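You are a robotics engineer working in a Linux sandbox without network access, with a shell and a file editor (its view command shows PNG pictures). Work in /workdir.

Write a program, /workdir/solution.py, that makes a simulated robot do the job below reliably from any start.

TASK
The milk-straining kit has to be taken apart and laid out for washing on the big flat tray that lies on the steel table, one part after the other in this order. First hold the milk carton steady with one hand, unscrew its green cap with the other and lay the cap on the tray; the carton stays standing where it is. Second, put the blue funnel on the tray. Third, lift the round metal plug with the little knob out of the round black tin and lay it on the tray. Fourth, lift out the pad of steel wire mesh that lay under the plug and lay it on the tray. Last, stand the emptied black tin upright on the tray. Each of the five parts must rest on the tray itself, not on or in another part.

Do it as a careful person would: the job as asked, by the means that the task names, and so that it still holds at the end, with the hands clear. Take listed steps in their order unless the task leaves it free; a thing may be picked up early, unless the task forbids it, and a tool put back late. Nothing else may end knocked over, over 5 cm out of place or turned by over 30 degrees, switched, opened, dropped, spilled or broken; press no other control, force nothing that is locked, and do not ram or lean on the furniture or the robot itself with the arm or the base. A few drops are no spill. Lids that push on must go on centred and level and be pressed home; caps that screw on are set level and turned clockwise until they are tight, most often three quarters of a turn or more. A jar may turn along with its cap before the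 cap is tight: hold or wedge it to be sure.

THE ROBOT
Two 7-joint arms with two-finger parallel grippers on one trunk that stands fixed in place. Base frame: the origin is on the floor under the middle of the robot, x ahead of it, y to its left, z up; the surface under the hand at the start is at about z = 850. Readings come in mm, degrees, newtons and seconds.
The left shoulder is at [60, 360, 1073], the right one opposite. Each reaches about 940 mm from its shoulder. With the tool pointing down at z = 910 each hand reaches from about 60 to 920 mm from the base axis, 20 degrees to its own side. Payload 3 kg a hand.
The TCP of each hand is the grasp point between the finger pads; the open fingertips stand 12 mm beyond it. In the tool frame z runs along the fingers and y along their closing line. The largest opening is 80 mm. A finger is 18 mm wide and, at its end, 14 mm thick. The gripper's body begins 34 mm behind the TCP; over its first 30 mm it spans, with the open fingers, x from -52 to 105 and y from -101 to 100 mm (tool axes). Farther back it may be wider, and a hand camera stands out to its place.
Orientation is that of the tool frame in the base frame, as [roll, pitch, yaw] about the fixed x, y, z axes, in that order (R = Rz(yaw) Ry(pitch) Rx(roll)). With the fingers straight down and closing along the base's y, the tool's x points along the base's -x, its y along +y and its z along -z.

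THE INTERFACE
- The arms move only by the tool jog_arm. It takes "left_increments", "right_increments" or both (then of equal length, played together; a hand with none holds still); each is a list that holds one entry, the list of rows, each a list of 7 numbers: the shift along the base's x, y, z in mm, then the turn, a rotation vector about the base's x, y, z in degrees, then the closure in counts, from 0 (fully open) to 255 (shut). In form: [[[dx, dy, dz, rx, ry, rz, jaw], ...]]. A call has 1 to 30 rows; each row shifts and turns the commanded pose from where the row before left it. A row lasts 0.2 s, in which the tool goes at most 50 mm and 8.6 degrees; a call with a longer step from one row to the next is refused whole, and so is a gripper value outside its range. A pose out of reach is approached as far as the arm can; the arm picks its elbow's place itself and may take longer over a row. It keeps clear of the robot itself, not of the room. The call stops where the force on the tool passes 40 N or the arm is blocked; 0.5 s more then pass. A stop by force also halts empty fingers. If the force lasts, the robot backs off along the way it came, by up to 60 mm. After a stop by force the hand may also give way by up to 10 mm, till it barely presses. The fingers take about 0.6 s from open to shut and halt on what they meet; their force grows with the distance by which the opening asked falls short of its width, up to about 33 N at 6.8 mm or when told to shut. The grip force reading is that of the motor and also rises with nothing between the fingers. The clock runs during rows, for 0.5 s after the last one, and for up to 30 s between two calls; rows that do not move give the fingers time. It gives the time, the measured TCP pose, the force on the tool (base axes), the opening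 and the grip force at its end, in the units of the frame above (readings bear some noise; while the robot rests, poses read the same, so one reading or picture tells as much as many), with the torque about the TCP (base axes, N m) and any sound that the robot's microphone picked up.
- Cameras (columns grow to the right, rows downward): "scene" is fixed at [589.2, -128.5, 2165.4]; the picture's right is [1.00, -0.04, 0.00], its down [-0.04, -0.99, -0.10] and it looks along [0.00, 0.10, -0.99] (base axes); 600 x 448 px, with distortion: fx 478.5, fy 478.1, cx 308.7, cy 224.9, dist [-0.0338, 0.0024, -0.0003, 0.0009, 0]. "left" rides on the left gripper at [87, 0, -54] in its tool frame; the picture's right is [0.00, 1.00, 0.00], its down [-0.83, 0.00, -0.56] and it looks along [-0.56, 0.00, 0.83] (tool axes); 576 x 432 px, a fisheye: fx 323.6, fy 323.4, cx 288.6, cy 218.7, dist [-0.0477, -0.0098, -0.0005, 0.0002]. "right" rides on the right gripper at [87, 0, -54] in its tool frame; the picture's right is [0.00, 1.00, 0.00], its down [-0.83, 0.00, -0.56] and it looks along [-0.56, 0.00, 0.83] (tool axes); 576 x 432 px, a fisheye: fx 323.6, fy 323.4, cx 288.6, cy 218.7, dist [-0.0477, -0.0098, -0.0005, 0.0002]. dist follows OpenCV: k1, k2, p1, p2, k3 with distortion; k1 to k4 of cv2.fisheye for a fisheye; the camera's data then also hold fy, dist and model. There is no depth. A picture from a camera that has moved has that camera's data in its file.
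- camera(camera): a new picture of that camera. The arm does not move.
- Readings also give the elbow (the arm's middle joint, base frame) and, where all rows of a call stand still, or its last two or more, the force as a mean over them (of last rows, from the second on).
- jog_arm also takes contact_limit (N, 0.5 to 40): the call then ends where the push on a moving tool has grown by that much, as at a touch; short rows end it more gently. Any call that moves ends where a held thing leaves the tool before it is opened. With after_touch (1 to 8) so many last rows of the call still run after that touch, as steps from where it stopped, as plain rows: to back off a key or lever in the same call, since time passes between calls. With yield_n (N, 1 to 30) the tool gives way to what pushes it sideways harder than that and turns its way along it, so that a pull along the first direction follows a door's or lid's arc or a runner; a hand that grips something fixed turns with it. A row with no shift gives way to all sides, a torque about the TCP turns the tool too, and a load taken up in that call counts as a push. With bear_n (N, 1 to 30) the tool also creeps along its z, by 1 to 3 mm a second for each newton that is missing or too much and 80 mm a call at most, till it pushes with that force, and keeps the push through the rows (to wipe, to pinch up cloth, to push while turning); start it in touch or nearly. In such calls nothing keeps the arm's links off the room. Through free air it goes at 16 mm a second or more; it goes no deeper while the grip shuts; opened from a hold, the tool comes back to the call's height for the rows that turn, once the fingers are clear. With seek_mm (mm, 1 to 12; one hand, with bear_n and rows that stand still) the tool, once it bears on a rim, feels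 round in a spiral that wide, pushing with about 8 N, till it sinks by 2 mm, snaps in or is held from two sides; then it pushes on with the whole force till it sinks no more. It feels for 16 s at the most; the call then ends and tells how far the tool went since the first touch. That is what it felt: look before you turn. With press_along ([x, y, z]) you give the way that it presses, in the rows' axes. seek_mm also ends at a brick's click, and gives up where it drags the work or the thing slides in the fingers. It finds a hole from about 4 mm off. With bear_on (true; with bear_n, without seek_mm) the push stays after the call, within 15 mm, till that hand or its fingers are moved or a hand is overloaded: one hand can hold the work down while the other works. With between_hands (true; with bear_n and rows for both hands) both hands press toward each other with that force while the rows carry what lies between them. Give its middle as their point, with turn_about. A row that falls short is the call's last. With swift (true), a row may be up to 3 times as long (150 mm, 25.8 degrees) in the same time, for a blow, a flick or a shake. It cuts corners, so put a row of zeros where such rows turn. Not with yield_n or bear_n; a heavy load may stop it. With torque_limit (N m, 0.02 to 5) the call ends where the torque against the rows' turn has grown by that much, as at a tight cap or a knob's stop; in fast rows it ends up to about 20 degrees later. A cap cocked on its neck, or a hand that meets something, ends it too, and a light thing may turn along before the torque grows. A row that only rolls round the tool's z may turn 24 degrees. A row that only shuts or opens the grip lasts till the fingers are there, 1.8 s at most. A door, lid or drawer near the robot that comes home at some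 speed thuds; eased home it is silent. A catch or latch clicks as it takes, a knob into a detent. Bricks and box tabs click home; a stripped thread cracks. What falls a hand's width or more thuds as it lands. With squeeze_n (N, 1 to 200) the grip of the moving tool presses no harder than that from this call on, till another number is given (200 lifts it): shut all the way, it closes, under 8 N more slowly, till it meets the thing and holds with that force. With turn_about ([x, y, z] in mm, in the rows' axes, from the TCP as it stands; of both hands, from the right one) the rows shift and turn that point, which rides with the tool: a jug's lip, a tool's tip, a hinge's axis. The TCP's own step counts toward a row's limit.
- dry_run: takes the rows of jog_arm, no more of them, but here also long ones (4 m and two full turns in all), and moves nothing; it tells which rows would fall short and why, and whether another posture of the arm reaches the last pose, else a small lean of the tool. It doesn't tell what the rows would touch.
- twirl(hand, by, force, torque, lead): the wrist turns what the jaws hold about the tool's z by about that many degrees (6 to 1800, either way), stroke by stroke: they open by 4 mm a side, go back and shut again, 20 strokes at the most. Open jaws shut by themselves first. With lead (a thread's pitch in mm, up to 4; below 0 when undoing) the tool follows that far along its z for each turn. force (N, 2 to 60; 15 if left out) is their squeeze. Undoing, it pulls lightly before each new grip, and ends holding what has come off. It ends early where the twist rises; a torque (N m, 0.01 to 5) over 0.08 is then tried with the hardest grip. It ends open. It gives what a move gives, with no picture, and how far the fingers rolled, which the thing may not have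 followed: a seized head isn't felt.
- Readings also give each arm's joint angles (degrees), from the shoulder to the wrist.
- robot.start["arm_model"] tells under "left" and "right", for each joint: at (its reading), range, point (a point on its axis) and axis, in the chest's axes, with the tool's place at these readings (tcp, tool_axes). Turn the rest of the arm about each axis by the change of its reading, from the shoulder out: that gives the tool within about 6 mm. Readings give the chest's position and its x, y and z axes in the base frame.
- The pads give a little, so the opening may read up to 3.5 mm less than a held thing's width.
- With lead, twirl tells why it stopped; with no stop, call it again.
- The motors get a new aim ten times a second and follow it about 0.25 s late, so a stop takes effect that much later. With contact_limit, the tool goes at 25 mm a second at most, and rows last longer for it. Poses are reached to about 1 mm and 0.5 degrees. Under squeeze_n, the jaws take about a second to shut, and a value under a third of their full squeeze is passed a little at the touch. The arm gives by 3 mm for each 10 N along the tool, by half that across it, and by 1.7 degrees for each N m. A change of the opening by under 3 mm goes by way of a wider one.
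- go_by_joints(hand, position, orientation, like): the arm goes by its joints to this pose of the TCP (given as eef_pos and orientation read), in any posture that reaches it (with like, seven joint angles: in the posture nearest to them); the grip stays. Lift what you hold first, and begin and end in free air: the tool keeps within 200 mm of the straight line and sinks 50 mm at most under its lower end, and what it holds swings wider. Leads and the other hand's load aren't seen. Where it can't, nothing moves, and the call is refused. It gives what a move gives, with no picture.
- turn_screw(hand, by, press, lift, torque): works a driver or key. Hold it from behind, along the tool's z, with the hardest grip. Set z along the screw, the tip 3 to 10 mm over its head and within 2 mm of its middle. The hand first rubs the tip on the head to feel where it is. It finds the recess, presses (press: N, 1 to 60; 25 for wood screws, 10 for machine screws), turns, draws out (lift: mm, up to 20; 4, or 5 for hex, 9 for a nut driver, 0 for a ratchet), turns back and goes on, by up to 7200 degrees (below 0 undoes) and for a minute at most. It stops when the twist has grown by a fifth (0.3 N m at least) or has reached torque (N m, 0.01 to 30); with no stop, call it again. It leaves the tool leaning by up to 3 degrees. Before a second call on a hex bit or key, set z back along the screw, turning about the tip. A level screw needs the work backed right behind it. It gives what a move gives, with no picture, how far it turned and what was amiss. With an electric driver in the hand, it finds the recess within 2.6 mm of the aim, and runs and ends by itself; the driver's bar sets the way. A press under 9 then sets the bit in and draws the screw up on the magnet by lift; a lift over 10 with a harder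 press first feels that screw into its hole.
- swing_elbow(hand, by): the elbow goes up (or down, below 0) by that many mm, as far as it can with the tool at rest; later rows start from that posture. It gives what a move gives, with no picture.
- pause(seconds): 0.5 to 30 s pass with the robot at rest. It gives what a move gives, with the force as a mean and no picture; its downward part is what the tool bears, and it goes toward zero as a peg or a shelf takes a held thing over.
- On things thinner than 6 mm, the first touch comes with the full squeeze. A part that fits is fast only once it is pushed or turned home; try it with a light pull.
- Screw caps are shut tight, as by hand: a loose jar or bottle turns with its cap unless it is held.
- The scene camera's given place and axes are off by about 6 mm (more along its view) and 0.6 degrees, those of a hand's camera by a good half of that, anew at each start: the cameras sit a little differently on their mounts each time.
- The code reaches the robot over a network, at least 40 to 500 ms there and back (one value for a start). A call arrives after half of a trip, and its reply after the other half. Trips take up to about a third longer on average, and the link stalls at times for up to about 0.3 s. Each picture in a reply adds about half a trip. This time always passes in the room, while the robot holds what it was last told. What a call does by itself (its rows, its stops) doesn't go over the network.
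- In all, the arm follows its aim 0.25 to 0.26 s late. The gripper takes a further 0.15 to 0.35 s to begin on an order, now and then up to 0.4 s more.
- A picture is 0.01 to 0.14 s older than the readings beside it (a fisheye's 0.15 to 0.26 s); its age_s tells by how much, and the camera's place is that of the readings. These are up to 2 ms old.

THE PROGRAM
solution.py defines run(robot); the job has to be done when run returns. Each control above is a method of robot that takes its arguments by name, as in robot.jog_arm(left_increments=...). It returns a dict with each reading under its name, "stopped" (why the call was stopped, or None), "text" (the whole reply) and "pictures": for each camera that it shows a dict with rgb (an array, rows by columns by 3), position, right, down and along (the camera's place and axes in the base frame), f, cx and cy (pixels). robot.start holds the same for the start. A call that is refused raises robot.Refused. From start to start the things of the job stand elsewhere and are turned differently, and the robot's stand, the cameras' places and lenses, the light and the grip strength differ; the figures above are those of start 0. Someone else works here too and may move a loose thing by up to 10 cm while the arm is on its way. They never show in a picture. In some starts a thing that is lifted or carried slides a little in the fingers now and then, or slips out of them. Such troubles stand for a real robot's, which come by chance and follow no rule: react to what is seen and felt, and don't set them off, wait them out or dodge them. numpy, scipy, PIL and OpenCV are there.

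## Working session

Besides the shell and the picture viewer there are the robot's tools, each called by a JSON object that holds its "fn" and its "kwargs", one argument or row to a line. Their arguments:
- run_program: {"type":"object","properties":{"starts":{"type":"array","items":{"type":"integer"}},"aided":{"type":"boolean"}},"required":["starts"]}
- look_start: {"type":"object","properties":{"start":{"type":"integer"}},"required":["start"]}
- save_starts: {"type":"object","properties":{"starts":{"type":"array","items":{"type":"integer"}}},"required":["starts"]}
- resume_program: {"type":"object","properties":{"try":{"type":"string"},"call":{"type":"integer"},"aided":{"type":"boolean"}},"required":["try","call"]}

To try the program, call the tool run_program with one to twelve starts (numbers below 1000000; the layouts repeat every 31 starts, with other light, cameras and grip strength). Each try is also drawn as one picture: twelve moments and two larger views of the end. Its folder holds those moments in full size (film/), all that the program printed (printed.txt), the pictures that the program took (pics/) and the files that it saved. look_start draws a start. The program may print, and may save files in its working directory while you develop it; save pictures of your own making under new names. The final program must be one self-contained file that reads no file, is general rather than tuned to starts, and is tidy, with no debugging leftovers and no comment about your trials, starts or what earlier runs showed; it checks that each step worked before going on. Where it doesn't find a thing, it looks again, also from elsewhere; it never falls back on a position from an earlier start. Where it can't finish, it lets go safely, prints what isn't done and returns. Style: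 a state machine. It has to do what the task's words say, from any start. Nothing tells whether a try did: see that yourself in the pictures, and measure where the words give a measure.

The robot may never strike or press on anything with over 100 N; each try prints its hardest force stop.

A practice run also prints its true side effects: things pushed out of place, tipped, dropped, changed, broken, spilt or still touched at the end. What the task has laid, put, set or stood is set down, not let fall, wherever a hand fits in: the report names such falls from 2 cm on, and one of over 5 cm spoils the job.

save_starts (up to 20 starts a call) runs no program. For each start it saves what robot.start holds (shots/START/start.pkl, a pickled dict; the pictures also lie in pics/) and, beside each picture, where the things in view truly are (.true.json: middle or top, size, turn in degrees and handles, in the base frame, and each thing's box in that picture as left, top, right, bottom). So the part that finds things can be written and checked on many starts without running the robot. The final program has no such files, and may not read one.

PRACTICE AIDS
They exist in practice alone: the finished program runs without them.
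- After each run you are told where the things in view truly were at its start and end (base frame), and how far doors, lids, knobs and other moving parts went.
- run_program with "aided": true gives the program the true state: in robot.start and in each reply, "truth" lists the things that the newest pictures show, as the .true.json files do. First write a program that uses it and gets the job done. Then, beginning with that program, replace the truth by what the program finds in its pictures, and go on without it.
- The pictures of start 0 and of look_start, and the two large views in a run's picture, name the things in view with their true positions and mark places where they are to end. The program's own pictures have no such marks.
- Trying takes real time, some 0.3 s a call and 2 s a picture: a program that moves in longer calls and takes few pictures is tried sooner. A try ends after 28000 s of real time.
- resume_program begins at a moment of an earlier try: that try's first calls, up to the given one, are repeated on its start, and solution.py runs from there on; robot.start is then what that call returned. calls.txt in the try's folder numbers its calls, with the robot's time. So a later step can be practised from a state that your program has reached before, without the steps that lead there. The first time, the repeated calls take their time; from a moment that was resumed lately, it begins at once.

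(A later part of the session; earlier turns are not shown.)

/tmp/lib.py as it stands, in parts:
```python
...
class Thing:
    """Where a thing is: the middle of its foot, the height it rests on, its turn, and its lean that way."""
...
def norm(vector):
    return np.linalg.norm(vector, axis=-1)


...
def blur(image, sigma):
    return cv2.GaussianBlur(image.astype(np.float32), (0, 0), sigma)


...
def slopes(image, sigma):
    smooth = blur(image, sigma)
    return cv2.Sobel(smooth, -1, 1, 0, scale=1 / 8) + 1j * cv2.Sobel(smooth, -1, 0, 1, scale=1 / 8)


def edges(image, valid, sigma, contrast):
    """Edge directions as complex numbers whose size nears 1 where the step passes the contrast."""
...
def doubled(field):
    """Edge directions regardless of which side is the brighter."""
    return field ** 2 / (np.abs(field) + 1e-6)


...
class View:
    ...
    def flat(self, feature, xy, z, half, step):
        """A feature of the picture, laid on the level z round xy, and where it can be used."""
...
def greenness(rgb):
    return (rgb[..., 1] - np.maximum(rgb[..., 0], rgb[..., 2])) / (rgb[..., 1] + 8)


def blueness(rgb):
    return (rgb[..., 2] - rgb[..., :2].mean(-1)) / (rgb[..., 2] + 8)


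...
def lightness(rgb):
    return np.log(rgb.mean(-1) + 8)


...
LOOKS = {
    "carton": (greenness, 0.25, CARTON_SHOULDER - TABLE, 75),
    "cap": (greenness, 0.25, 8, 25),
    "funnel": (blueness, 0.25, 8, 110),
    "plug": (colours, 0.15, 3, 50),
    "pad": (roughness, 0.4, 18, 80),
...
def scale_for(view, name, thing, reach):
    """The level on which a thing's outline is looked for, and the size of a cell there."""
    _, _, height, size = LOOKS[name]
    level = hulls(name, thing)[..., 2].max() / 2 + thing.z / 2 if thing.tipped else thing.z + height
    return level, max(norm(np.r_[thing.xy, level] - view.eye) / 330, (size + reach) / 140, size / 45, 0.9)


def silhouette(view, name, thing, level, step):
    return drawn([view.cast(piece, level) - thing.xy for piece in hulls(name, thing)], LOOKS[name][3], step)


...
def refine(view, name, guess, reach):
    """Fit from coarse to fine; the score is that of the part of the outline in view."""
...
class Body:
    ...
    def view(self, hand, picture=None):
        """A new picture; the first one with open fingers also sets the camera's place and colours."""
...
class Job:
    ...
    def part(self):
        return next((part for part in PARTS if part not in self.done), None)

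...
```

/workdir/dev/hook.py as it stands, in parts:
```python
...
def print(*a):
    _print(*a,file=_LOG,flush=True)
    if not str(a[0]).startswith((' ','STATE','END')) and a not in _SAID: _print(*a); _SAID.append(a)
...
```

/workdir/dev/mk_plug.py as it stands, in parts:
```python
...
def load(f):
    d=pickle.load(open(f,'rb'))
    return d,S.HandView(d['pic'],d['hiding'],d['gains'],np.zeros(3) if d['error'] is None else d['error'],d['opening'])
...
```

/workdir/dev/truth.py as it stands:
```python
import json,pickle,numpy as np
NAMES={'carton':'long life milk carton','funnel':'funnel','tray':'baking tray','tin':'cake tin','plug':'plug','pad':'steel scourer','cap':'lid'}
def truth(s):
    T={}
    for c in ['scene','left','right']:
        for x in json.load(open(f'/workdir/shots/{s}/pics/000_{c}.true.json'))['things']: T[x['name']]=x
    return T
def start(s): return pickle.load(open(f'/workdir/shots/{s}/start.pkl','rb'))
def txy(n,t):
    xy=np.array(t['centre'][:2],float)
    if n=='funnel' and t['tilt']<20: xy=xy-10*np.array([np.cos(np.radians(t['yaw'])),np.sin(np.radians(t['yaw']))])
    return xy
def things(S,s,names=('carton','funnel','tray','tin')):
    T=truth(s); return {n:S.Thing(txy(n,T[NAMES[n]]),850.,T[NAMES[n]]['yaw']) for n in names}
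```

```bash
cd /workdir && sed -n 300,600p src/f_job.py; cat dev/hook.py; cat dev/fake.py; cat dev/sub.py; cat dev/lg.sh
```

```text
    def leave_carton(self):
        """Open the holding hand and take it away."""
        hand, arm = self.hold.hand, self.arms[self.hold.hand]
        self.body.grip(hand, 80)
        if self.body.tcp(hand)[2] < self.hold.back[2] + 5:
            self.body.slide(hand, self.hold.back, self.hold.axes, step=10)
        home = arm.upright(PARKED[hand])[0][0]
        self.make_way(OTHER[hand], home)
        for height in SWING_HEIGHTS:
            self.body.slide(hand, np.r_[self.body.tcp(hand)[:2], height], step=30)
            if self.swing(hand, home):
                self.hold = None
                return self.next_step
            self.park(OTHER[hand])
        raise Trouble("no way back from the carton")

    def plan_layout(self, hand, barred=()):
        """Spots on the tray for the parts that are still to go there, the present one by this hand."""
        hands = {self.part: [hand]}
        for part in PARTS:
            if part not in self.done and part != self.part:
                hands[part] = able_hands(self.arms, self.things.get(part, self.things.get("tin")))
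        held = {self.part: self.load.thing} if self.load else {}
        return plan_layout(self.arms, {**self.things, **held}, hands, barred)

    def plan_setdown(self, load, now, other, tries):
        """A pose in which a load rests on a free spot of the tray, and the way to just over it, if any."""
        arm, barred = self.arms[load.hand], []
        things = {name: thing for name, thing in self.things.items() if name != load.part}
        lean = np.round(now[4:] / 5) * 5 * (load.part != "pad")      # a part is put down as it was taken up
        for _ in range(tries):
            spots, crowding = self.plan_layout(load.hand, barred)
            if crowding > 60:
                break
            spot = np.r_[spots[load.part], FLOOR]
            poses = np.array([[*(spot - turn("z", yaw) @ load.offset), yaw, *lean]
                              for yaw in yaws_for(arm, spot[:2])])
            rooms = room(arm, poses, blocks(things), other)
            scores = np.minimum(rooms, 40) - 0.05 * np.abs(poses[:, 3] - now[3])
            scores -= 0.3 * np.maximum(norm(poses[:, :2] - arm.shoulder) - 740, 0)
            for i in np.argsort(-scores)[:3]:
                over = poses[i] + [0, 0, 30, 0, 0, 0]
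                path = plan_path(arm, now, over, things, other, load) if rooms[i] > 12 else None
                if path is not None:
                    return poses[i], path
            barred.append(spot[:2])
        return None, None

    def choose_grasp(self, hands=HANDS):
        """The hand and pose that suit the part best, of those from which it can be brought to the tray."""
        options = []
        for hand in hands:
            other = self.arms[OTHER[hand]]
            idle = other.bulk(other.upright(PARKED[OTHER[hand]])[0])[0]
            crowding = self.plan_layout(hand)[1]
            for score, pose in plan_grasps(self.arms[hand], self.part, self.things, self.body.pose(hand), idle):
                far = 2 * norm(pose[:2] - self.arms[hand].shoulder) + norm(pose[:3] - self.body.tcp(hand))
                failed = sum(5 + 25 * (norm(pose - before) < 25) for by, before in self.tried if by == hand)
                options.append((score - 8 * crowding - 0.02 * far - failed, hand, pose, idle))
        options.sort(key=lambda option: -option[0])
        for tries in (2, 8):
            for hand, pose, idle in [option[1:] for option in options[:6] + options[6::5][:6]]:
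                load = loaded(hand, self.part, self.things[self.part], pose)
                if (plan_path(self.arms[hand], self.body.pose(hand), above(pose), self.things, idle) is not None
                        and self.plan_setdown(load, pose + [0, 0, 25, 0, 0, 0], idle, tries)[1] is not None):
                    return hand, pose
        return None, None

    def pick(self):
        """Choose a hand for the next part, and look at the part from above."""
        part = self.part
        if part not in self.things:
            self.things["pad"] = Thing(self.things["tin"].xy, FLOOR)
            self.things["plug"] = Thing(self.things["tin"].xy, FLOOR + 35)
        able = self.choose_grasp()[0]
        hand = self.hand = able or self.nearest_hand(self.things[part].xy)
        self.park(OTHER[hand])
        view = self.look_at_thing(hand, part)
        self.update_surroundings(view)
        moved = self.spot(view, part)
        if moved is None:
            self.seek(part)
        if moved is None or moved > 30:
            raise Trouble(f"the {part} was not where it had been")
        if not able and on_tray(part, self.things):
            print(f"The {part} has fallen on the tray where no hand can take it, and stays there.")
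            return self.tick_off
        return self.hover

    def hover(self):
        """Bring the hand just over the part, and see that it still lies as it was seen."""
        hand, part = self.hand, self.part
        thing = self.things[part]
        self.pose, self.grip = self.choose_grasp([hand])[1], grip_for(part, thing)
        if self.pose is None:
            raise Trouble(f"the {hand} hand cannot bring the {part} to the tray")
        self.travel(hand, above(self.pose))
        moved = self.spot(self.body.view(hand), part)
        seen = self.things[part]
        if moved is None:
            self.doubt(part)
        if moved is None or moved > (14 if part == "tin" else 30):
            raise Trouble(f"the {part} has moved")
        turned = seen.tipped != thing.tipped or (seen.tipped and abs(wrap(seen.yaw - thing.yaw, 180)) > 15)
        if turned or moved > (3 if seen.tipped else 14 if part == "tin" else 6):
            return self.hover
        self.things[part] = thing
        return self.slide_pad if part == "pad" and self.pose[2] > thing.z + PAD_DEPTH else self.grasp

    def update_surroundings(self, view):
        """Look at the carton and the tin; what lies in the tin has gone along with it."""
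        before = self.things["tin"]
        self.glance(view, [name for name in ("carton", "tin") if name != self.part])
        for name in ("plug", "pad"):
            if name in self.things and inside(self.things[name], before):
                self.things[name].xy = self.things[name].xy + self.things["tin"].xy - before.xy

    def reach_down(self):
        """Bring the open fingers down round the part."""
        hand, pose = self.hand, self.pose
        self.body.jaw[hand] = closure(self.grip.opening)
        self.body.slide(hand, np.r_[pose[:2], self.body.tcp(hand)[2] - 10], tool_axes(pose), step=3)
        if self.body.feel(hand, pose[:3], tool_axes(pose)) and self.body.tcp(hand)[2] > pose[2] + self.grip.leeway:
            raise Trouble(f"the fingers met something over the {self.part}")

    def slide_pad(self):
        """Slide the pad across the tin's floor to where the hand can get deep enough to grip it."""
        hand, pad, tin = self.hand, self.things["pad"], self.things["tin"]
        self.reach_down()
        out, across = pad.xy - tin.xy, heading(self.pose[3] + 90)
        pushed = abs(out @ heading(self.pose[3])) < 6      # by one finger; else both must hold it lightly
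        goal = tin.xy + PAD_OFFSET * (np.copysign(1, out @ across) * across if pushed else out / norm(out))
        self.body.grip(hand, 70 if pushed else 61)
        goal_tcp = np.r_[goal + 3 * pushed * heading(bearing(goal - pad.xy)), self.pose[2]]
        for _ in range(5):
            with suppress(Slip):
                self.body.slide(hand, goal_tcp, step=3, touch=12)
                break
        pad.xy = goal
        self.body.grip(hand, 80)
        self.body.rise(hand, 60)
        return self.pick

    def grasp(self):
        """Grip the part and lift it."""
        hand, part = self.hand, self.part
        self.reach_down()
        self.body.grip(hand, 0, self.grip.squeeze)
        if not self.holds():
            raise Trouble(f"the fingers did not close on the {part}")
        if part == "plug" and self.things[part].z > FLOOR:
            self.things["pad"].xy = self.things[part].xy
        self.take_up(part, 25)
        return self.place

    def tray_moved(self):
        """Look at the tray with the fixed camera; if it has been moved, so has what lies on it."""
        view, tray = self.body.overview(), self.things["tray"]
        moved = tray_shift(self.overview, view, tray)
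        if moved is None:
            return False
        shift, twist = moved
        for part in self.done:
            self.things[part].xy = tray.xy + shift + turn("z", twist)[:2, :2] @ (self.things[part].xy - tray.xy)
        self.things["tray"], self.overview = Thing(tray.xy + shift, TABLE, tray.yaw + twist), view
        return True

    def place(self):
        """Carry the load to the tray and set it down."""
        hand, part = self.hand, self.load.part
        pose, path = self.plan_setdown(self.load, self.body.pose(hand), self.body.other(hand),
                                       2 if self.hold else 12)
        if path is None and self.hold:
            return self.leave_carton
        if path is None:
            raise Trouble(f"no spot on the tray for the {part}")
        self.body.follow(hand, path, step=28)
        self.check_load()
        if self.tray_moved():
            raise Trouble("the tray has moved")
        soft = part == "pad"
        landed = self.body.feel(hand, pose[:3] + [0, 0, 8 if soft else -25], tool_axes(pose),
                                step=2, touch=6 if part == "tin" else 2.5)
        self.check_load()
        if not landed and not soft:
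            raise Trouble(f"the {part} did not touch the tray")
        self.let_go()
        self.body.rise(hand, 60)
        return self.confirm

    def confirm(self):
        """See that the part lies on the tray."""
        self.body.grip(self.hand, 80)
        if self.spot(self.body.view(self.hand), self.part, 40) is None or not on_tray(self.part, self.things):
            raise Trouble(f"the {self.part} is not seen to lie on the tray")
        return self.tick_off

    def tick_off(self):
        self.done.add(self.part)
        self.pose, self.tried, self.fell_at, self.mirages = None, [], None, []
        return self.next_step

    def inspect(self):
        """Look over the whole tray once more; a part that is amiss is done again."""
        for hand in HANDS:
            self.park(hand)
        self.tray_moved()
        views = [self.lookout(hand, *LOOKOUTS[0]) for hand in HANDS]
        for part in PARTS:
            if max(refine(view, part, self.things[part], 12).score for view in views) < 0.7 * TRUSTED[part]:
                hand = self.nearest_hand(self.things[part].xy)
                if self.spot(self.look_at_thing(hand, part), part) is None:
                    self.done.discard(part)
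        self.done = {part for part in self.done if on_tray(part, self.things)}
        if self.part:
            raise Trouble("a part does not lie on the tray")
        return self.finish

    def finish(self):
        for hand in HANDS:
            self.park(hand)
        print("All five parts lie on the tray.")

    def recover(self):
        """After a setback: go on with a part that is still held, else get the hand clear."""
        hand = self.hand
        if self.pose is not None:
            self.tried.append((hand, self.pose))
            self.pose = None
        if self.load:
            self.body.grip(hand, 0, self.grip.squeeze)
            if self.holds():
                self.body.rise(hand, 15)
                self.unwind(hand)
                return self.place
            self.let_go(fallen=True)
        elif hand and self.body.opening(hand) < self.grip.opening - 3:
            self.body.grip(hand, self.grip.opening)
        if hand and self.body.tcp(hand)[2] < CAP_TOP + 40:
            self.body.rise(hand, 60 if self.body.tcp(hand)[2] < TABLE + 150 else 35)
        return self.next_step

    def give_up(self):
        """Put down what is held, take the hands away and tell what is not done."""
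        def put_down():
            if self.load:
                self.body.feel(self.hand, np.r_[self.body.tcp(self.hand)[:2], TABLE - self.load.offset[2] - 3])
                self.let_go()
            if self.hand:
                self.body.rise(self.hand, 50)

        for step in (put_down, lambda: self.hold and self.leave_carton(),
                     lambda: self.things and self.park("left"), lambda: self.things and self.park("right")):
            try:
                step()
            except Trouble as trouble:
                print(trouble)
        print("Not laid on the tray:", ", ".join(part for part in PARTS if part not in self.done))


def run(robot):
    Job(robot).run()


# ======================= development logging =======================
import pickle as _pk, time as _time
np.set_printoptions(precision=1,suppress=True,linewidth=170)
_N={'carton':'long life milk carton','funnel':'funnel','tray':'baking tray','tin':'cake tin','plug':'plug','pad':'steel scourer','cap':'lid'}
_SAID=[]; _LOG=open('log.txt','w'); _print=print
def print(*a):
    _print(*a,file=_LOG,flush=True)
    if not str(a[0]).startswith((' ','STATE','END')) and a not in _SAID: _print(*a); _SAID.append(a)
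_CHEAT=False; _DROP=__DROP__
_T={}; _C={'n':0,'job':None}
def _truth(rep):
    for t in (rep.get('truth') or []):
        for k,v in _N.items():
            if t['name']==v:
                o=_T.get(k); j=_C['job']
                held=j and j.load and j.load.part==k
                if o and not held and np.linalg.norm(np.subtract(o['centre'],t['centre']))>3: print('   TRUTH moved',k,o['centre'],'->',t['centre'],'yaw',t['yaw'],'tilt',t['tilt'])
                _T[k]=t
def _txy(n):
    t=_T[n]; xy=np.array(t['centre'][:2],float)
    return xy-10*heading(t['yaw']) if n=='funnel' and t['tilt']<20 else xy
class _Rob:
    def __init__(s,r): s.r=r; s.start=r.start; s.Refused=r.Refused; _truth(r.start)
    def __getattr__(s,name):
        def f(**kw):
            _C['n']+=1
            j=_C['job']; drop=False
            if name=='jog_arm' and j.load and j.load.part in _DROP and _C.get('state')=='place':
                key=j.load.hand+'_increments'; rows=kw.get(key,[[]])[0]
                if len(rows)>=14 and 'contact_limit' not in kw:
                    _DROP.remove(j.load.part); k=_RNG.integers(0,len(rows)-7); rows=[list(r) for r in rows[:k+4]]
                    for r in rows[k:]: r[6]=closure(min(80,j.body.opening(j.load.hand)+(45 if j.load.part=='pad' else 14)))
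                    getattr(s.r,name)(**{key:[rows]}); kw={key:[[[0]*6+[255]]]}; drop=True; _C['n']+=1
            rep=getattr(s.r,name)(**kw); _truth(rep)
            if drop: rep['stopped']='DROP: the held thing left the tool'; _C['fell']=j.load.part
            if name=='camera' and _C.get('fell') and any(t['name']==_N[_C['fell']] for t in rep.get('truth') or []) and not j.load:
                t=_T[_C['fell']]; print('FELL',_C.pop('fell'),t['centre'],'yaw',t['yaw'],'tilt',t['tilt'])
            if 'left the tool' in (rep.get('stopped') or '') and j.load: _C['fell']=j.load.part
            if name!='camera':
                h=kw.get('hand') or ('left' if 'left_increments' in kw else 'right')
                rows=kw.get(h+'_increments',[[]])[0]
                odd=[l[:170] for l in rep['text'].split('\n') if not l.startswith(('left_','right_','chest','t:','stopped','left joints allow','right joints allow'))]
                print(f"  {_C['n']} t={rep['t']} {name[:3]}{len(rows)} {h[0]}",np.array(rep[h+'_eef_pos']),'F',np.array(rep[h+'_contact_force']),'w',rep[h+'_grip_width'],rep[h+'_grip_force'],'q',np.round(rep[h+'_joint angles']).astype(int),(rep['stopped'] or '')[:90],odd or '')
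            return rep
        return f
_view=Body.view
def _v(s,hand,picture=None):
    v=_view(s,hand,picture); j=_C['job']
    _pk.dump(dict(pic=v.picture,error=s.errors[hand],gains=s.gains[hand],opening=s.opening(hand),hiding=v.hiding,truth=dict(_T),part=j.part,state=_C.get('state'),hand=hand,
        things={k:(t.xy,t.z,t.yaw,t.tipped) for k,t in j.things.items()}),open(f"v{_C['n']:03d}_{hand[0]}_{_C.get('state')}_{j.part}.pkl",'wb'))
    return v
Body.view=_v
_over=Body.overview
def _o(s):
    v=_over(s); _pk.dump(dict(pic=v.picture,hiding=v.hiding,truth=dict(_T)),open(f"s{_C['n']:03d}_{_C.get('state')}_{_C['job'].part}.pkl",'wb')); return v
Body.overview=_o
_note=Job.note
def _n(s,name,found):
    if found.thing is None: print('     see',name,'none')
    else: print(f'     see {name} {found.score:.2f} seen {found.seen:.2f}',found.thing.xy,f'z {found.thing.z:.0f} yaw {found.thing.yaw:.1f}','tipped'*found.thing.tipped,*(('err',found.thing.xy-_txy(name),f"{wrap(found.thing.yaw-_T[name]['yaw'],180):.1f}"*(name in('tray','carton'))) if name in _T else ()))
    if _CHEAT and name in _T and name==(s.part if s.part!='cap' or 'cap' in s.things else 'carton') and _T[name]['tilt']<20 and (found.score<TRUSTED[name] or norm(found.thing.xy-_txy(name))>5) and name in s.things:
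        print('     CHEAT',name); found=Fit(1,1,Thing(_txy(name),s.things[name].z,_T[name]['yaw']))
    return _note(s,name,found)
Job.note=_n
def _wrapstate(name):
    f=getattr(Job,name)
    def g(s,*a,**k):
        _C['state']=name; print('STATE',name,s.part,f'cpu {_time.process_time():.0f}'); return f(s,*a,**k)
    g.__name__=name; setattr(Job,name,g)
for _s in ('hover','grasp','slide_pad','survey','reach_carton','hold_carton','unscrew','pick','place','confirm','finish','leave_carton','recover','find','inspect','give_up','release_carton'):
    if hasattr(Job,_s): _wrapstate(_s)
_refine=refine
def refine(view,name,guess,reach):
    f=_refine(view,name,guess,reach)
    if f.thing is not None and name in _T: print(f'       fit {name} {f.score:.2f} seen {f.seen:.2f} z {f.thing.z:.0f} err',f.thing.xy-_txy(name))
    return f
_run=run
def run(robot):
    global _RNG; _RNG=np.random.default_rng(int(robot.start['pictures']['left']['rgb'].sum()))
    init=Job.__init__
    def i(s,r): init(s,r); _C['job']=s
    Job.__init__=i; _run(_Rob(robot)); print('END',_C['job'].done)
import sys,pickle,glob; sys.path[:0]=['/workdir/dev','/tmp']
import lib as S, numpy as np
from truth import *
from mk_plug import load
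np.set_printoptions(precision=1,suppress=True,linewidth=170)
class R: pass
def put(j,hand,q):
    tcp,ax,_,_=j.arms[hand].forward(q); r=j.body.reading
    r[hand+'_eef_pos']=tcp[0]; r[hand+'_orientation']=S.Rotation.from_matrix(ax[0]).as_euler('xyz',degrees=True); r[hand+'_joint angles']=np.ravel(q)
def job(s):
    r=R(); r.start=start(s%31); j=S.Job(r)
    for h in S.HANDS: put(j,h,j.arms[h].upright(S.PARKED[h])[0][0])
    return j
def at(f,fallen=True):
    d,v=load(f); j=job(int(f.split('start')[1].split('/')[0]))
    j.things={k:S.Thing(np.array(t[0]),t[1],t[2],tipped=t[3]) for k,t in d['things'].items()}
    j.done=set(S.PARTS[:S.PARTS.index(d['part'])]); j.things[d['part']].fallen=fallen
    return j,v,d
def sub(p,*pairs):
    p='/workdir/src/'+p; s=open(p).read()
    for a,b in pairs:
        if isinstance(a,tuple): a=s[s.index(a[0]):s.index(a[1],s.index(a[0]))]
        assert s.count(a)==1,(p,a,s.count(a))
        s=s.replace(a,b)
    open(p,'w').write(s)
#!/bin/bash
# lg.sh RUN PATTERN LINES [q]
awk "/$2/{f=1} f" /workdir/runs/$1/log.txt | sed -e "s/\['stops so far[^]]*\]//" | { [ "$4" = q ] && cat || sed 's/ q \[[^]]*\]//'; } | cut -c1-175 | head -$3
```

```bash
cd /workdir/dev && ls; cat t_pl2.py; cat mk_plug.py; cat t_tip.py; ls ../runs | tail -30
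```

```text
base.py
cam.py
e_pad.py
e_pad2.py
exp.sh
f_plug.py
fake.py
hook.py
kin.py
lg.sh
m_plug.py
mk_plug.py
mont.py
ov.py
padlog.py
padyaw.py
plugf.pkl
plugs.pkl
show.py
sub.py
t_fall.py
t_hold.py
t_lay.py
t_pl2.py
t_plug.py
t_reach.py
t_scene.py
t_see.py
t_see0.py
t_tip.py
t_tray.py
t_wait.py
truth.py
from fake import *
R=pickle.load(open('plugs.pkl','rb')); out={}
for r in R:
    if r[1] and (r[9]>8 or r[2]<0.3 or r[3]<.6): continue
    d,v=load(r[0]); th=S.Thing(r[4],r[5],r[6],tipped=r[7]); s=r[2]-S.plug_flaws(v,th,r[2])
    k=('true',r[7],r[0].split('_')[-2] if 'plug' in r[0] else 'rest') if r[1] else ('false',r[7],'')
    out.setdefault(k,[]).append((round(float(s),2),r[0][14:]))
np.set_printoptions(precision=2)
for k,v in sorted(out.items()):
    v.sort(reverse=k[0]=='false'); print(k,len(v),np.array([a for a,b in v[:16]]),v[0][1],v[1][1])
import sys,pickle,glob,time; sys.path[:0]=['/workdir/dev','/tmp']
import lib as S, numpy as np
from multiprocessing import Pool
def load(f):
    d=pickle.load(open(f,'rb'))
    return d,S.HandView(d['pic'],d['hiding'],d['gains'],np.zeros(3) if d['error'] is None else d['error'],d['opening'])
def work(f):
    try: d,v=load(f)
    except Exception as e: return []
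    T=d['truth']; out=[]
    if 'plug' not in T: return []
    t=T['plug']; xy=np.array(t['centre'][:2],float); z=t['centre'][2]-13.3; tipped=t['tilt']>90
    if np.linalg.norm(xy-v.eye[:2])<330 and v.eye[2]>z+80:
        g=S.Thing(xy,(854 if z>851.5 else 850) if tipped else z,tipped=tipped)
        fit=S.refine(v,'plug',g,12)
        if fit.thing: out.append((f,True,fit.score,fit.seen,fit.thing.xy,fit.thing.z,fit.thing.yaw,tipped,t['tilt'],np.linalg.norm(fit.thing.xy-xy)))
    if v.eye[2]>1150 and hash(f.split('/')[-2]+f[-12:])%3==0:
        got=[]
        for off in S.square(300,150).reshape(-1,2):
            for tp in (False,True):
                fit=S.refine(v,'plug',S.Thing(v.eye[:2]+off,tipped=tp),85)
                if fit.thing and fit.score>0.38 and np.linalg.norm(fit.thing.xy-xy)>60 and all(np.linalg.norm(fit.thing.xy-a)>10 or b!=tp for a,b in got):
                    got.append((fit.thing.xy,tp)); out.append((f,False,fit.score,fit.seen,fit.thing.xy,fit.thing.z,fit.thing.yaw,tp,0,0))
    return out
if __name__=='__main__':
    fs=sorted(glob.glob('/workdir/runs/01[1-9]*/v*.pkl')+glob.glob('/workdir/runs/02*/v*.pkl'))
    fs=[f for f in fs if any(k in f for k in('plug','_pad','_tin','None'))]
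    print(len(fs),flush=True)
    with Pool(2) as p: R=sum(p.map(work,fs,8),[])
    pickle.dump(R,open('/workdir/dev/plugs.pkl','wb')); print(sum(r[1] for r in R),len(R))
from fake import *
R=pickle.load(open('plugs.pkl','rb'))
L=[r[0] for r in R if r[1] and r[7]][:16:2]+sorted(glob.glob('/workdir/runs/024_start35/v1[12]*pick_plug.pkl'))[:4]+sorted(glob.glob('/workdir/runs/024_start45/v1[01]*pick_plug.pkl'))[1:5]
T=[]
for f in L:
    d,v=load(f); t=d['truth']['plug']; th={k:S.Thing(np.array(x[0]),x[1],x[2]) for k,x in d['things'].items()}
    g=S.settled('plug',S.Thing(np.array(t['centre'][:2],float),fallen=True),th)
    a=S.refine(v,'plug',g,20); b=S.refine(v,'plug',S.replace(g,tipped=True),20); c=S.refine(v,'plug',S.replace(g,z=854,lean=0),20)
    print(f[14:],t['centre'],t['tilt'],'z %.0f lean %.0f'%(g.z,g.lean),'up %.2f tipped %.2f flat %.2f'%(a.score,b.score,c.score))
    rgb,valid=v.flat(np.asarray,g.xy,g.z+3,60,0.75); T.append(np.clip(rgb*1.2,0,255).astype(np.uint8)[::-1,:,::-1])
import cv2; T+=[T[0]*0]*(16-len(T)); cv2.imwrite('../view/tip.png',np.vstack([np.hstack(T[:8]),np.hstack(T[8:16])]))
023_start22
023_start25
023_start26
023_start31
023_start36
023_start39
023_start4
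023_start40
023_start41
023_start42
024_start26
024_start30
024_start32
024_start34
024_start35
024_start36
024_start38
024_start43
024_start44
024_start45
025_start30
025_start32
025_start34
025_start35
025_start36
025_start43
025_start45
025_start46
025_start47
025_start48
```

```bash
cd /workdir/dev && cat show.py; ls ../runs/025_start48/ | grep -E 'plug' | head -40; ./lg.sh 025_start48 'FELL plug' 60
```

```text
from fake import *
import cv2
T=[]
for f in sys.argv[2:]:
    f=sorted(glob.glob('/workdir/runs/'+f))[0]; d,v=load(f); im=v.picture['rgb'][...,::-1].copy()
    t=d['truth'].get(d['part'])
    if t:
        p=S.lens(v.picture,(np.array(t['centre'],float)-v.eye)@v.axes.T); cv2.drawMarker(im,tuple(int(x) for x in p),(0,0,255),cv2.MARKER_CROSS,6)
    cv2.putText(im,f[14:],(5,15),0,0.5,(0,255,255),1); T.append(im)
T+=[T[0]*0]*(-len(T)%3)
cv2.imwrite('/workdir/view/'+sys.argv[1],cv2.resize(np.vstack([np.hstack(T[i:i+3]) for i in range(0,len(T),3)]),None,fx=.85,fy=.85))
v092_l_pick_plug.pkl
v094_l_hover_plug.pkl
v107_l_pick_plug.pkl
v110_r_pick_plug.pkl
v113_l_pick_plug.pkl
v115_l_pick_plug.pkl
v118_r_pick_plug.pkl
v125_r_pick_plug.pkl
v127_r_pick_plug.pkl
v129_r_pick_plug.pkl
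v132_l_pick_plug.pkl
v134_l_pick_plug.pkl
v137_r_pick_plug.pkl
v139_r_pick_plug.pkl
v141_r_pick_plug.pkl
v144_l_pick_plug.pkl
v146_l_pick_plug.pkl
v149_r_pick_plug.pkl
v152_r_pick_plug.pkl
v154_r_pick_plug.pkl
v158_l_pick_plug.pkl
v160_l_pick_plug.pkl
v163_r_pick_plug.pkl
FELL plug [372.0, 258.0, 871.0] yaw 62.0 tilt 139
       fit carton 0.55 seen 0.72 z 850 err [4.7 1.1]
       fit tin 0.78 seen 0.90 z 850 err [-1.2  0.1]
     see tin 0.78 seen 0.90 [368.8 250.1] z 850 yaw 0.0  err [-1.2  0.1] 
       fit plug 0.30 seen 1.00 z 850 err [  -1.8 -185.3]
       fit plug -0.03 seen 1.00 z 850 err [-5.7 -0.1]
       fit plug 0.06 seen 1.00 z 889 err [-8.9 -6.8]
       fit plug -0.12 seen 1.00 z 889 err [ -9.8 -18.5]
     see plug 0.30 seen 1.00 [370.2  72.7] z 850 yaw 0.0  err [  -1.8 -185.3] 
  108 t=226.4 jog14 l [ 378.8  520.  1299.4] F [ 0.   0.6 -0.2] w 79.8 0.1  
  109 t=232.3 jog21 r [ 367.9  182.6 1201.5] F [-0.1  0.8  0.4] w 80.0 0.2  
       fit plug -0.30 seen 0.93 z 850 err [ -18.5 -395.6]
       fit plug 0.08 seen 1.00 z 850 err [ 170.8 -373. ]
       fit plug -0.24 seen 1.00 z 850 err [ 188.2 -350.8]
       fit plug 0.14 seen 1.00 z 850 err [ 247.2 -341.8]
       fit plug -0.16 seen 1.00 z 850 err [ 256.6 -466.9]
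       fit plug 0.07 seen 1.00 z 850 err [-130.7 -222.5]
       fit plug 0.10 seen 1.00 z 850 err [-157.8 -174.6]
       fit plug 0.23 seen 1.00 z 850 err [   0.1 -192.9]
       fit plug -0.40 seen 1.00 z 850 err [   3.9 -190.5]
       fit plug -1.15 seen 1.00 z 850 err [ 180. -254.]
       fit plug -1.16 seen 1.00 z 850 err [ 160.9 -240.2]
       fit plug -1.18 seen 1.00 z 850 err [ 184.8 -244.2]
       fit plug -1.34 seen 1.00 z 850 err [ 178.7 -245.3]
       fit plug 0.08 seen 0.96 z 850 err [-429.8  -53.5]
       fit plug 0.09 seen 1.00 z 850 err [-436.8  -29.1]
       fit plug 0.13 seen 1.00 z 850 err [-133.4  -59.6]
       fit plug 0.13 seen 1.00 z 850 err [-157.5 -164.2]
       fit plug 0.23 seen 1.00 z 850 err [  -0.3 -192.4]
       fit plug 0.10 seen 1.00 z 850 err [  26.  -136.1]
       fit plug 0.20 seen 1.00 z 850 err [  90.1 -175.1]
       fit plug -0.03 seen 1.00 z 850 err [  73.6 -168.6]
       fit plug 0.21 seen 1.00 z 850 err [ 222.4 -131.3]
       fit plug -1.93 seen 0.99 z 850 err [ 267.3 -149.5]
       fit plug 0.20 seen 1.00 z 850 err [-431.7   71.2]
       fit plug -0.27 seen 1.00 z 850 err [-349.    28.4]
       fit plug 0.15 seen 1.00 z 850 err [-237.3   56. ]
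       fit plug 0.20 seen 1.00 z 850 err [-193.2  111.4]
       fit plug -0.13 seen 1.00 z 850 err [-3.1  2.4]
       fit plug 0.03 seen 1.00 z 850 err [-5.6 -2. ]
       fit plug 0.08 seen 1.00 z 850 err [18.1 57.8]
       fit plug -0.04 seen 1.00 z 850 err [16.2 47.9]
       fit plug 0.23 seen 1.00 z 850 err [263.9  76.2]
       fit plug -0.03 seen 1.00 z 850 err [247.9  65.6]
       fit plug 0.10 seen 1.00 z 850 err [-407.2  132.1]
       fit plug 0.14 seen 1.00 z 850 err [-437.5   89.1]
       fit plug 0.25 seen 1.00 z 850 err [-211.6  130.8]
       fit plug 0.14 seen 1.00 z 850 err [-231.6  134.1]
       fit plug 0.10 seen 1.00 z 850 err [-109.9  127.1]
       fit plug -0.02 seen 1.00 z 850 err [-64.2  88.6]
       fit plug -0.09 seen 1.00 z 850 err [28.2 77.9]
       fit plug -0.03 seen 1.00 z 850 err [ 13.3 115.8]
       fit plug 0.07 seen 1.00 z 850 err [265.2 144.8]
       fit plug -0.25 seen 1.00 z 850 err [218.6 194.8]
     see plug 0.25 seen 1.00 [160.4 388.8] z 850 yaw 0.0  err [-211.6  130.8] 
  111 t=239.6 jog21 r [ 380.2 -520.4 1300.2] F [-0.3  0.5  0.4] w 80.0 0.0  
  112 t=243.5 jog16 l [ 564.3   90.6 1202.1] F [ 0.6 -0.4 -0.6] w 79.8 0.0  
       fit plug 0.15 seen 1.00 z 850 err [-170.9 -437.8]
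       fit plug -0.08 seen 0.97 z 850 err [-175.8 -504.7]
       fit plug 0.07 seen 1.00 z 850 err [  94. -341.]
```

```bash
cd /workdir/dev && for s in 43 45 32; do echo == $s; ./lg.sh 025_start$s 'FELL plug' 400 | grep -E 'FELL|STATE|see plug|plug\)|TRUTH' | head -40; done
```

```text
== 43
FELL plug [688.0, 179.0, 883.0] yaw -156.0 tilt 0
     see plug 0.51 seen 1.00 [688.1 178.6] z 869 yaw 367.5  err [ 0.1 -0.4] 
pick (plug): the plug was not where it had been
STATE recover plug cpu 15
STATE pick plug cpu 15
     see plug 0.46 seen 1.00 [687.4 178.7] z 868 yaw 367.5  err [-0.6 -0.3] 
STATE hover plug cpu 17
     see plug 0.01 seen 1.00 [359.4 262.3] z 854 yaw 367.5  err [-328.6   83.3] 
hover (plug): the plug has moved
STATE recover plug cpu 18
STATE pick plug cpu 18
     see plug 0.16 seen 1.00 [662.8  78.4] z 861 yaw 187.5  err [ -25.2 -100.6] 
     see plug 0.28 seen 1.00 [638.8 320.5] z 850 yaw 23.0 tipped err [-49.2 141.5] 
     see plug 0.41 seen 0.48 [413.5 195. ] z 850 yaw -65.0 tipped err [-274.5   16. ] 
pick (plug): the plug was not where it had been
STATE recover plug cpu 24
STATE pick plug cpu 24
     see plug 0.38 seen 1.00 [449.9 124.7] z 850 yaw -65.0  err [-238.1  -54.3] 
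pick (plug): the plug was not where it had been
STATE recover plug cpu 25
STATE pick plug cpu 25
     see plug 0.21 seen 1.00 [476.8  41.9] z 850 yaw -65.0  err [-211.2 -137.1] 
     see plug 0.24 seen 1.00 [638.6 319.2] z 850 yaw 40.0 tipped err [-49.4 140.2] 
     see plug 0.36 seen 1.00 [982.8 697.7] z 850 yaw 0.0  err [294.8 518.7] 
pick (plug): the plug was not where it had been
STATE recover plug cpu 30
STATE pick plug cpu 30
     see plug 0.16 seen 1.00 [1004.4  686.6] z 850 yaw 0.0  err [316.4 507.6] 
     see plug 0.37 seen 0.36 [997.6 407.7] z 850 yaw 0.0  err [309.6 228.7] 
pick (plug): the plug was not where it had been
STATE recover plug cpu 33
STATE pick plug cpu 33
     see plug 0.39 seen 1.00 [1109.7  480.3] z 850 yaw 0.0  err [421.7 301.3] 
pick (plug): the plug was not where it had been
STATE recover plug cpu 34
STATE pick plug cpu 34
pick (plug): the left hand has no view of [1110.  480.  853.]
STATE recover plug cpu 35
STATE pick plug cpu 35
pick (plug): the left hand has no view of [1110.  480.  853.]
== 45
FELL plug [621.0, 223.0, 883.0] yaw -83.0 tilt 0
     see plug 0.52 seen 1.00 [619.  221.6] z 867 yaw 270.0  err [-2.  -1.4] 
pick (plug): the plug was not where it had been
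STATE recover plug cpu 18
STATE pick plug cpu 18
     see plug 0.50 seen 1.00 [619.8 221.9] z 866 yaw 270.0  err [-1.2 -1.1] 
STATE hover plug cpu 20
     see plug 0.50 seen 0.98 [563.2 139.5] z 850 yaw 270.0  err [-57.8 -83.5] 
hover (plug): the plug has moved
STATE recover plug cpu 21
STATE pick plug cpu 21
     see plug 0.33 seen 1.00 [619.6 220.3] z 867 yaw 270.0  err [-1.4 -2.7] 
     see plug 0.46 seen 1.00 [618.6 221.8] z 850 yaw 0.0  err [-2.4 -1.2] 
pick (plug): the plug was not where it had been
STATE recover plug cpu 24
STATE pick plug cpu 24
     see plug 0.40 seen 1.00 [620.8 220. ] z 867 yaw 270.0  err [-0.2 -3. ] 
STATE hover plug cpu 25
     see plug 0.23 seen 1.00 [619.2 220.2] z 866 yaw 270.0  err [-1.8 -2.8] 
hover (plug): the plug has moved
STATE recover plug cpu 26
STATE pick plug cpu 26
     see plug 0.23 seen 1.00 [681.  276.2] z 850 yaw 203.0 tipped err [60.  53.2] 
     see plug 0.41 seen 0.43 [543.5  32.8] z 850 yaw 87.0 tipped err [ -77.5 -190.2] 
pick (plug): the plug was not where it had been
STATE recover plug cpu 30
STATE pick plug cpu 30
     see plug 0.11 seen 1.00 [439.4 171.1] z 889 yaw 75.0 tipped err [-181.6  -51.9] 
     see plug 0.30 seen 1.00 [318.5 347.9] z 850 yaw 0.0  err [-302.5  124.9] 
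     see plug 0.47 seen 1.00 [692.4 273.4] z 850 yaw 25.0 tipped err [71.4 50.4] 
pick (plug): the plug was not where it had been
STATE recover plug cpu 36
STATE pick plug cpu 36
     see plug 0.18 seen 1.00 [686.9 280.9] z 850 yaw 6.0 tipped err [65.9 57.9] 
     see plug 0.29 seen 1.00 [319.  353.6] z 850 yaw 0.0  err [-302.   130.6] 
     see plug 0.31 seen 0.51 [506.2 247.9] z 850 yaw 76.0 tipped err [-114.8   24.9] 
== 32
FELL plug [522.0, 21.0, 863.0] yaw -102.0 tilt 180
     see plug 0.15 seen 1.00 [424.9 -29.4] z 850 yaw 0.0  err [-97.1 -50.4] 
     see plug 0.50 seen 1.00 [524.2  28.1] z 850 yaw 0.0  err [2.2 7.1] 
pick (plug): the plug was not where it had been
STATE recover plug cpu 21
STATE pick plug cpu 21
     see plug 0.34 seen 1.00 [517.5  24.5] z 850 yaw -41.0 tipped err [-4.5  3.5] 
STATE hover plug cpu 22
hover (plug): the right hand cannot bring the plug to the tray
STATE recover plug cpu 22
STATE pick plug cpu 22
     see plug 0.47 seen 1.00 [523.5  20.6] z 864 yaw 446.5  err [ 1.5 -0.4] 
STATE hover plug cpu 23
     see plug 0.38 seen 1.00 [521.1  28. ] z 861 yaw 446.5  err [-0.9  7. ] 
STATE hover plug cpu 24
     see plug 0.41 seen 1.00 [526.9  20.6] z 863 yaw 446.5  err [ 4.9 -0.4] 
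STATE hover plug cpu 25
     see plug 0.50 seen 1.00 [524.9  19.1] z 864 yaw 446.5  err [ 2.9 -1.9] 
STATE grasp plug cpu 27
grasp (plug): the fingers met something over the plug
STATE recover plug cpu 27
STATE pick plug cpu 27
     see plug 0.40 seen 1.00 [522.   20.3] z 863 yaw 446.5  err [-0.  -0.7] 
STATE hover plug cpu 28
     see plug 0.45 seen 1.00 [525.5  19.1] z 864 yaw 446.5  err [ 3.5 -1.9] 
STATE grasp plug cpu 29
grasp (plug): the fingers met something over the plug
STATE recover plug cpu 29
STATE pick plug cpu 29
     see plug 0.40 seen 1.00 [520.8  20.5] z 863 yaw 446.5  err [-1.2 -0.5] 
STATE hover plug cpu 31
     see plug 0.47 seen 1.00 [516.9  21.7] z 863 yaw 446.5  err [-5.1  0.7] 
STATE grasp plug cpu 32
grasp (plug): the fingers met something over the plug
STATE recover plug cpu 32
STATE pick plug cpu 32
     see plug 0.51 seen 1.00 [522.8  19.5] z 864 yaw 446.5  err [ 0.8 -1.5] 
STATE hover plug cpu 33
     see plug 0.49 seen 1.00 [516.5  25. ] z 862 yaw 446.5  err [-5.5  4. ] 
STATE hover plug cpu 34
```

```bash
cd /workdir/dev && python3 show.py a.png '025_start48/v107*' '025_start48/v110*' '025_start48/v125*' '025_start32/v1[0-9]*hover_plug*' '025_start43/v1[0-9]*hover_plug*' '025_start45/v1[0-9]*hover_plug*'
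```

```text
Traceback (most recent call last):
  File "/workdir/dev/show.py", line 5, in <module>
    f=sorted(glob.glob('/workdir/runs/'+f))[0]; d,v=load(f); im=v.picture['rgb'][...,::-1].copy()
      ~~~~~~~~~~~~~~~~~~~~~~~~~~~~~~~~~~~~~^^^
IndexError: list index out of range
```

View /workdir/view/a.png

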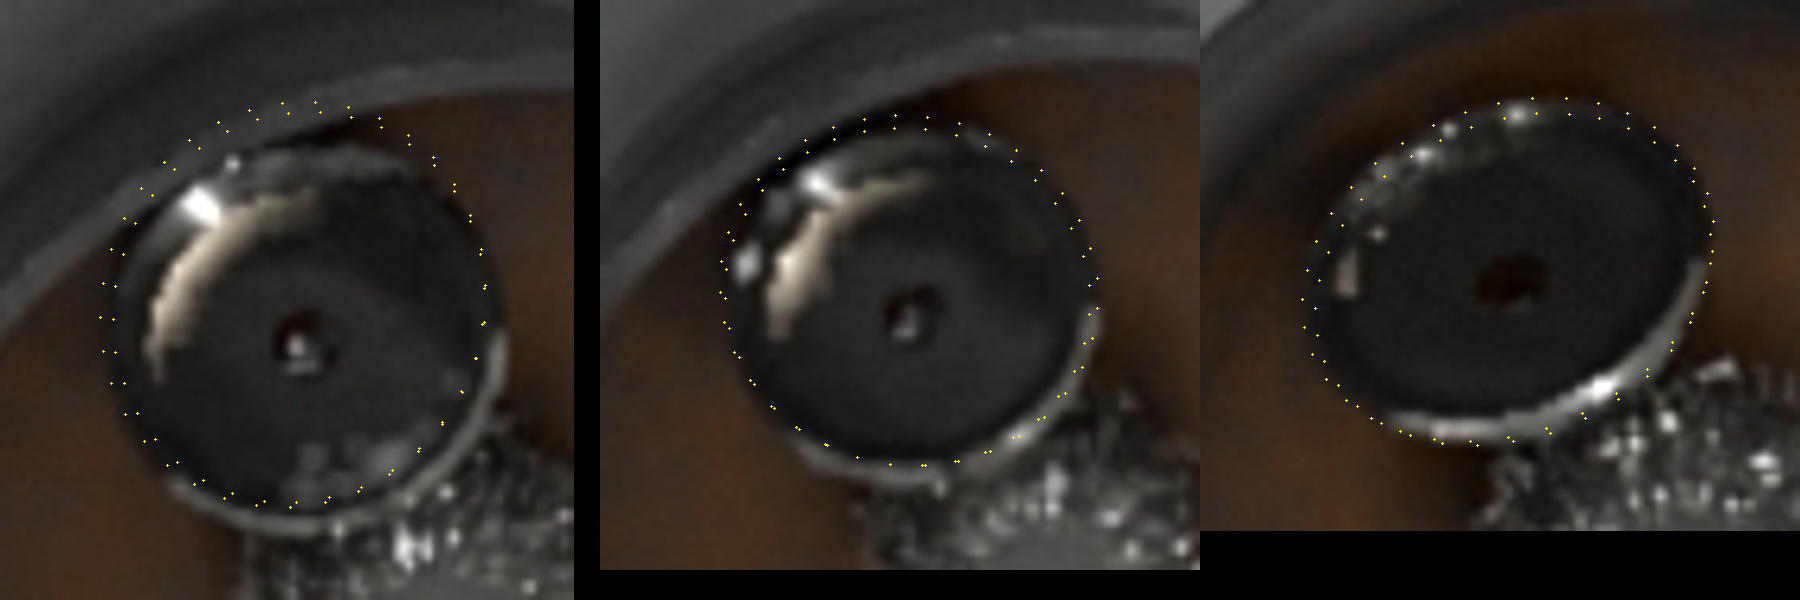

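```bash
cd /workdir/dev && cat > t_pl3.py <<'EOF'
from fake import *
import glob
def parts(view, plug, score):
    feature, contrast, _, size = S.LOOKS["plug"]
    level, step = S.scale_for(view, "plug", plug, 0)
    shape = S.silhouette(view, "plug", plug, level, step)
    rgb, valid = view.flat(np.asarray, plug.xy, level, size, step)
    field, usable = S.edges(feature(rgb), valid, 1.3, contrast)
    kernel = S.slopes(shape, 0.8)
    sector = (np.angle(kernel, deg=True) // 30 % 12).astype(int).ravel()
    whole, seen, found = (np.bincount(sector, part.ravel(), 12) for part in (
        np.abs(kernel), np.abs(kernel) * usable, (S.doubled(field) * S.doubled(kernel).conj()).real))
    arcs = np.sort(found[seen > whole / 2] / seen[seen > whole / 2])
    within, around = usable & (S.blur(shape, 3 / step) > 0.97), usable & (S.blur(shape, 6 / step) > 0.03)
    if len(arcs) < 4 or not within.any(): return None
    gaps = score - arcs[:len(arcs) // 2].mean()
    r=view.flat(S.roughness, plug.xy, level, size, step)[0][within]
    colour = np.mean(np.maximum(S.greenness(rgb), S.blueness(rgb))[around] > 0.2) - 0.08
    light = np.median(S.lightness(rgb)[within]) - np.percentile(S.lightness(view.rgb), 75) + 0.7
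    return np.array([gaps,np.median(r)+2.4,np.percentile(r,25)+2.4,colour,light])
if __name__=='__main__':
    S.plug_flaws=lambda *a:0
    np.set_printoptions(precision=2)
    for f in sorted(glob.glob('/workdir/runs/025_start48/v1*plug.pkl'))[:14]+sorted(glob.glob('/workdir/runs/025_start32/v*plug.pkl'))[2:10]:
        d,v=load(f); t=d['truth']['plug']; xy=np.array(t['centre'][:2],float)
        if np.linalg.norm(xy-v.eye[:2])>330: continue
        for tp in (0,1):
            g=S.refine(v,'plug',S.Thing(xy,854,tipped=tp),15)
            if g.thing: print(f[18:],t['tilt'],tp,'%.2f seen %.2f'%(g.score,g.seen),g.thing.xy-xy,g.thing.yaw,parts(v,g.thing,g.score))
EOF
python3 t_pl3.py
```

```text
start48/v107_l_pick_plug.pkl 139 0 0.65 seen 1.00 [-1.56  1.88] 0.0 [ 0.17  0.4   0.11 -0.08  0.47]
start48/v107_l_pick_plug.pkl 139 1 0.66 seen 1.00 [-4.97 -2.75] 39.0 [ 0.11  0.42  0.14 -0.08  0.47]
start48/v110_r_pick_plug.pkl 139 0 0.50 seen 1.00 [-3.9   3.55] 0.0 [ 0.27  0.68  0.4  -0.08 -0.46]
start48/v110_r_pick_plug.pkl 139 1 0.62 seen 1.00 [-7.6  -1.87] 21.0 [ 0.12  0.69  0.39 -0.08 -0.41]
start48/v113_l_pick_plug.pkl 139 0 0.31 seen 0.44 [-8.76 -2.43] 0.0 [-0.02  0.55  0.14 -0.08 -1.11]
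start48/v113_l_pick_plug.pkl 139 1 0.36 seen 0.50 [ 9.45 -5.52] 6.0 [-0.02  0.6   0.13 -0.08 -1.11]
start48/v115_l_pick_plug.pkl 139 0 0.41 seen 1.00 [ 0.65 -6.44] 0.0 [ 0.14  0.5  -0.21 -0.08 -0.63]
start48/v115_l_pick_plug.pkl 139 1 0.58 seen 1.00 [-4.92 -4.73] 33.0 [ 0.07  0.23 -0.3  -0.08 -0.68]
start48/v118_r_pick_plug.pkl 139 0 0.37 seen 1.00 [-10.32  -4.4 ] 0.0 [ 0.24  0.12 -0.29 -0.08 -0.81]
start48/v118_r_pick_plug.pkl 139 1 0.62 seen 1.00 [-3.94 -2.45] -142.0 [ 0.08  0.02 -0.31 -0.08 -0.88]
start48/v125_r_pick_plug.pkl 139 0 0.52 seen 1.00 [-2.19  5.81] 0.0 [ 0.19  0.69  0.49 -0.08 -0.38]
start48/v125_r_pick_plug.pkl 139 1 0.61 seen 1.00 [-4.2 -1.8] 45.0 [ 0.12  0.71  0.49 -0.08 -0.39]
start48/v127_r_pick_plug.pkl 139 0 0.30 seen 1.00 [ 15.52 -15.55] 0.0 [ 0.22  0.29 -0.26 -0.08 -0.37]
start48/v127_r_pick_plug.pkl 139 1 0.58 seen 1.00 [-1.21 -7.4 ] 52.0 [ 0.06  0.07 -0.32 -0.08 -0.42]
start48/v129_r_pick_plug.pkl 139 0 0.51 seen 1.00 [-1.19  4.2 ] 0.0 [ 0.22  0.78  0.44 -0.08 -0.5 ]
start48/v129_r_pick_plug.pkl 139 1 0.60 seen 1.00 [-3.88 -1.65] 40.0 [ 0.14  0.78  0.46 -0.08 -0.48]
start48/v132_l_pick_plug.pkl 139 0 0.24 seen 0.49 [5.71 2.98] 0.0 [ 0.21  0.16 -0.3  -0.08 -0.92]
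start48/v132_l_pick_plug.pkl 139 1 0.30 seen 0.36 [-3.81 -5.43] 27.0 [-0.03  0.33 -0.1  -0.08 -1.35]
start48/v137_r_pick_plug.pkl 139 0 0.50 seen 1.00 [-3.27  2.79] 0.0 [ 0.22  0.66  0.39 -0.08 -0.45]
start48/v137_r_pick_plug.pkl 139 1 0.59 seen 1.00 [-5.67 -2.89] 39.0 [ 0.13  0.66  0.39 -0.08 -0.46]
start48/v139_r_pick_plug.pkl 139 0 0.35 seen 1.00 [1.19 3.03] 0.0 [ 0.14  0.69  0.25 -0.08 -0.23]
start48/v139_r_pick_plug.pkl 139 1 0.62 seen 1.00 [-0.12 -6.81] 51.0 [ 0.05  0.53  0.27 -0.08 -0.18]
start48/v141_r_pick_plug.pkl 139 0 0.50 seen 1.00 [-1.16  3.45] 0.0 [ 0.24  0.69  0.33 -0.08 -0.54]
start48/v141_r_pick_plug.pkl 139 1 0.60 seen 1.00 [-4.06 -1.5 ] 40.0 [ 0.13  0.7   0.34 -0.08 -0.53]
start48/v144_l_pick_plug.pkl 139 0 0.30 seen 0.42 [-8.82 -1.99] 0.0 [ 0.03  0.62  0.24 -0.08 -1.14]
start48/v144_l_pick_plug.pkl 139 1 0.33 seen 0.41 [ 4.65 -2.36] 33.0 [-0.12  0.76  0.21 -0.08 -1.11]
start32/v109_r_pick_plug.pkl 180 0 0.61 seen 1.00 [2.58 8.1 ] 0.0 [ 0.18 -0.42 -0.68 -0.08  0.41]
start32/v109_r_pick_plug.pkl 180 1 0.51 seen 1.00 [-1.8  -4.38] 105.0 [ 0.21 -0.34 -0.66 -0.08  0.4 ]
start32/v111_r_pick_plug.pkl 180 0 0.60 seen 1.00 [1.71 6.02] 0.0 [ 0.19 -0.31 -0.61 -0.08  0.4 ]
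start32/v111_r_pick_plug.pkl 180 1 0.53 seen 1.00 [-1.02 -1.53] 92.0 [ 0.07 -0.24 -0.59 -0.08  0.4 ]
start32/v113_r_pick_plug.pkl 180 0 0.60 seen 1.00 [-1.1  -0.87] 0.0 [ 0.18  0.36  0.15 -0.08  0.01]
start32/v113_r_pick_plug.pkl 180 1 0.62 seen 1.00 [-2.64  2.52] 135.0 [ 0.06  0.36  0.14 -0.08 -0.04]
start32/v116_l_pick_plug.pkl 180 0 0.54 seen 1.00 [ 1.62 -1.61] 0.0 [ 0.18 -0.17 -0.55 -0.08  0.31]
start32/v116_l_pick_plug.pkl 180 1 0.58 seen 1.00 [-2.74  2.64] -47.0 [ 0.08 -0.29 -0.59 -0.08  0.32]
start32/v118_l_hover_plug.pkl 180 0 0.60 seen 1.00 [5.37 3.46] 0.0 [ 0.19  0.14 -0.56 -0.08  1.08]
start32/v118_l_hover_plug.pkl 180 1 0.53 seen 1.00 [-4.32 -0.88] 80.0 [ 0.17  0.01 -0.65 -0.08  1.29]
start32/v120_l_hover_plug.pkl 180 0 0.60 seen 1.00 [5.22 2.35] 0.0 [ 0.21 -0.51 -0.94 -0.08  1.41]
start32/v120_l_hover_plug.pkl 180 1 0.57 seen 1.00 [-8.01 10.95] -119.0 [ 0.21 -0.51 -0.85 -0.08  1.15]
start32/v122_l_hover_plug.pkl 180 0 0.52 seen 1.00 [ 7.64 -5.15] 0.0 [ 0.16 -0.44 -0.75 -0.08  0.43]
start32/v122_l_hover_plug.pkl 180 1 0.50 seen 1.00 [-2.07  1.39] -20.0 [ 0.15 -0.25 -0.71 -0.08  0.43]
start32/v130_r_pick_plug.pkl 180 0 0.50 seen 1.00 [-0.38 -1.13] 0.0 [ 0.22 -0.23 -0.55 -0.08  0.48]
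start32/v130_r_pick_plug.pkl 180 1 0.46 seen 1.00 [-1.77  2.03] 135.0 [ 0.12 -0.29 -0.59 -0.08  0.48]
```

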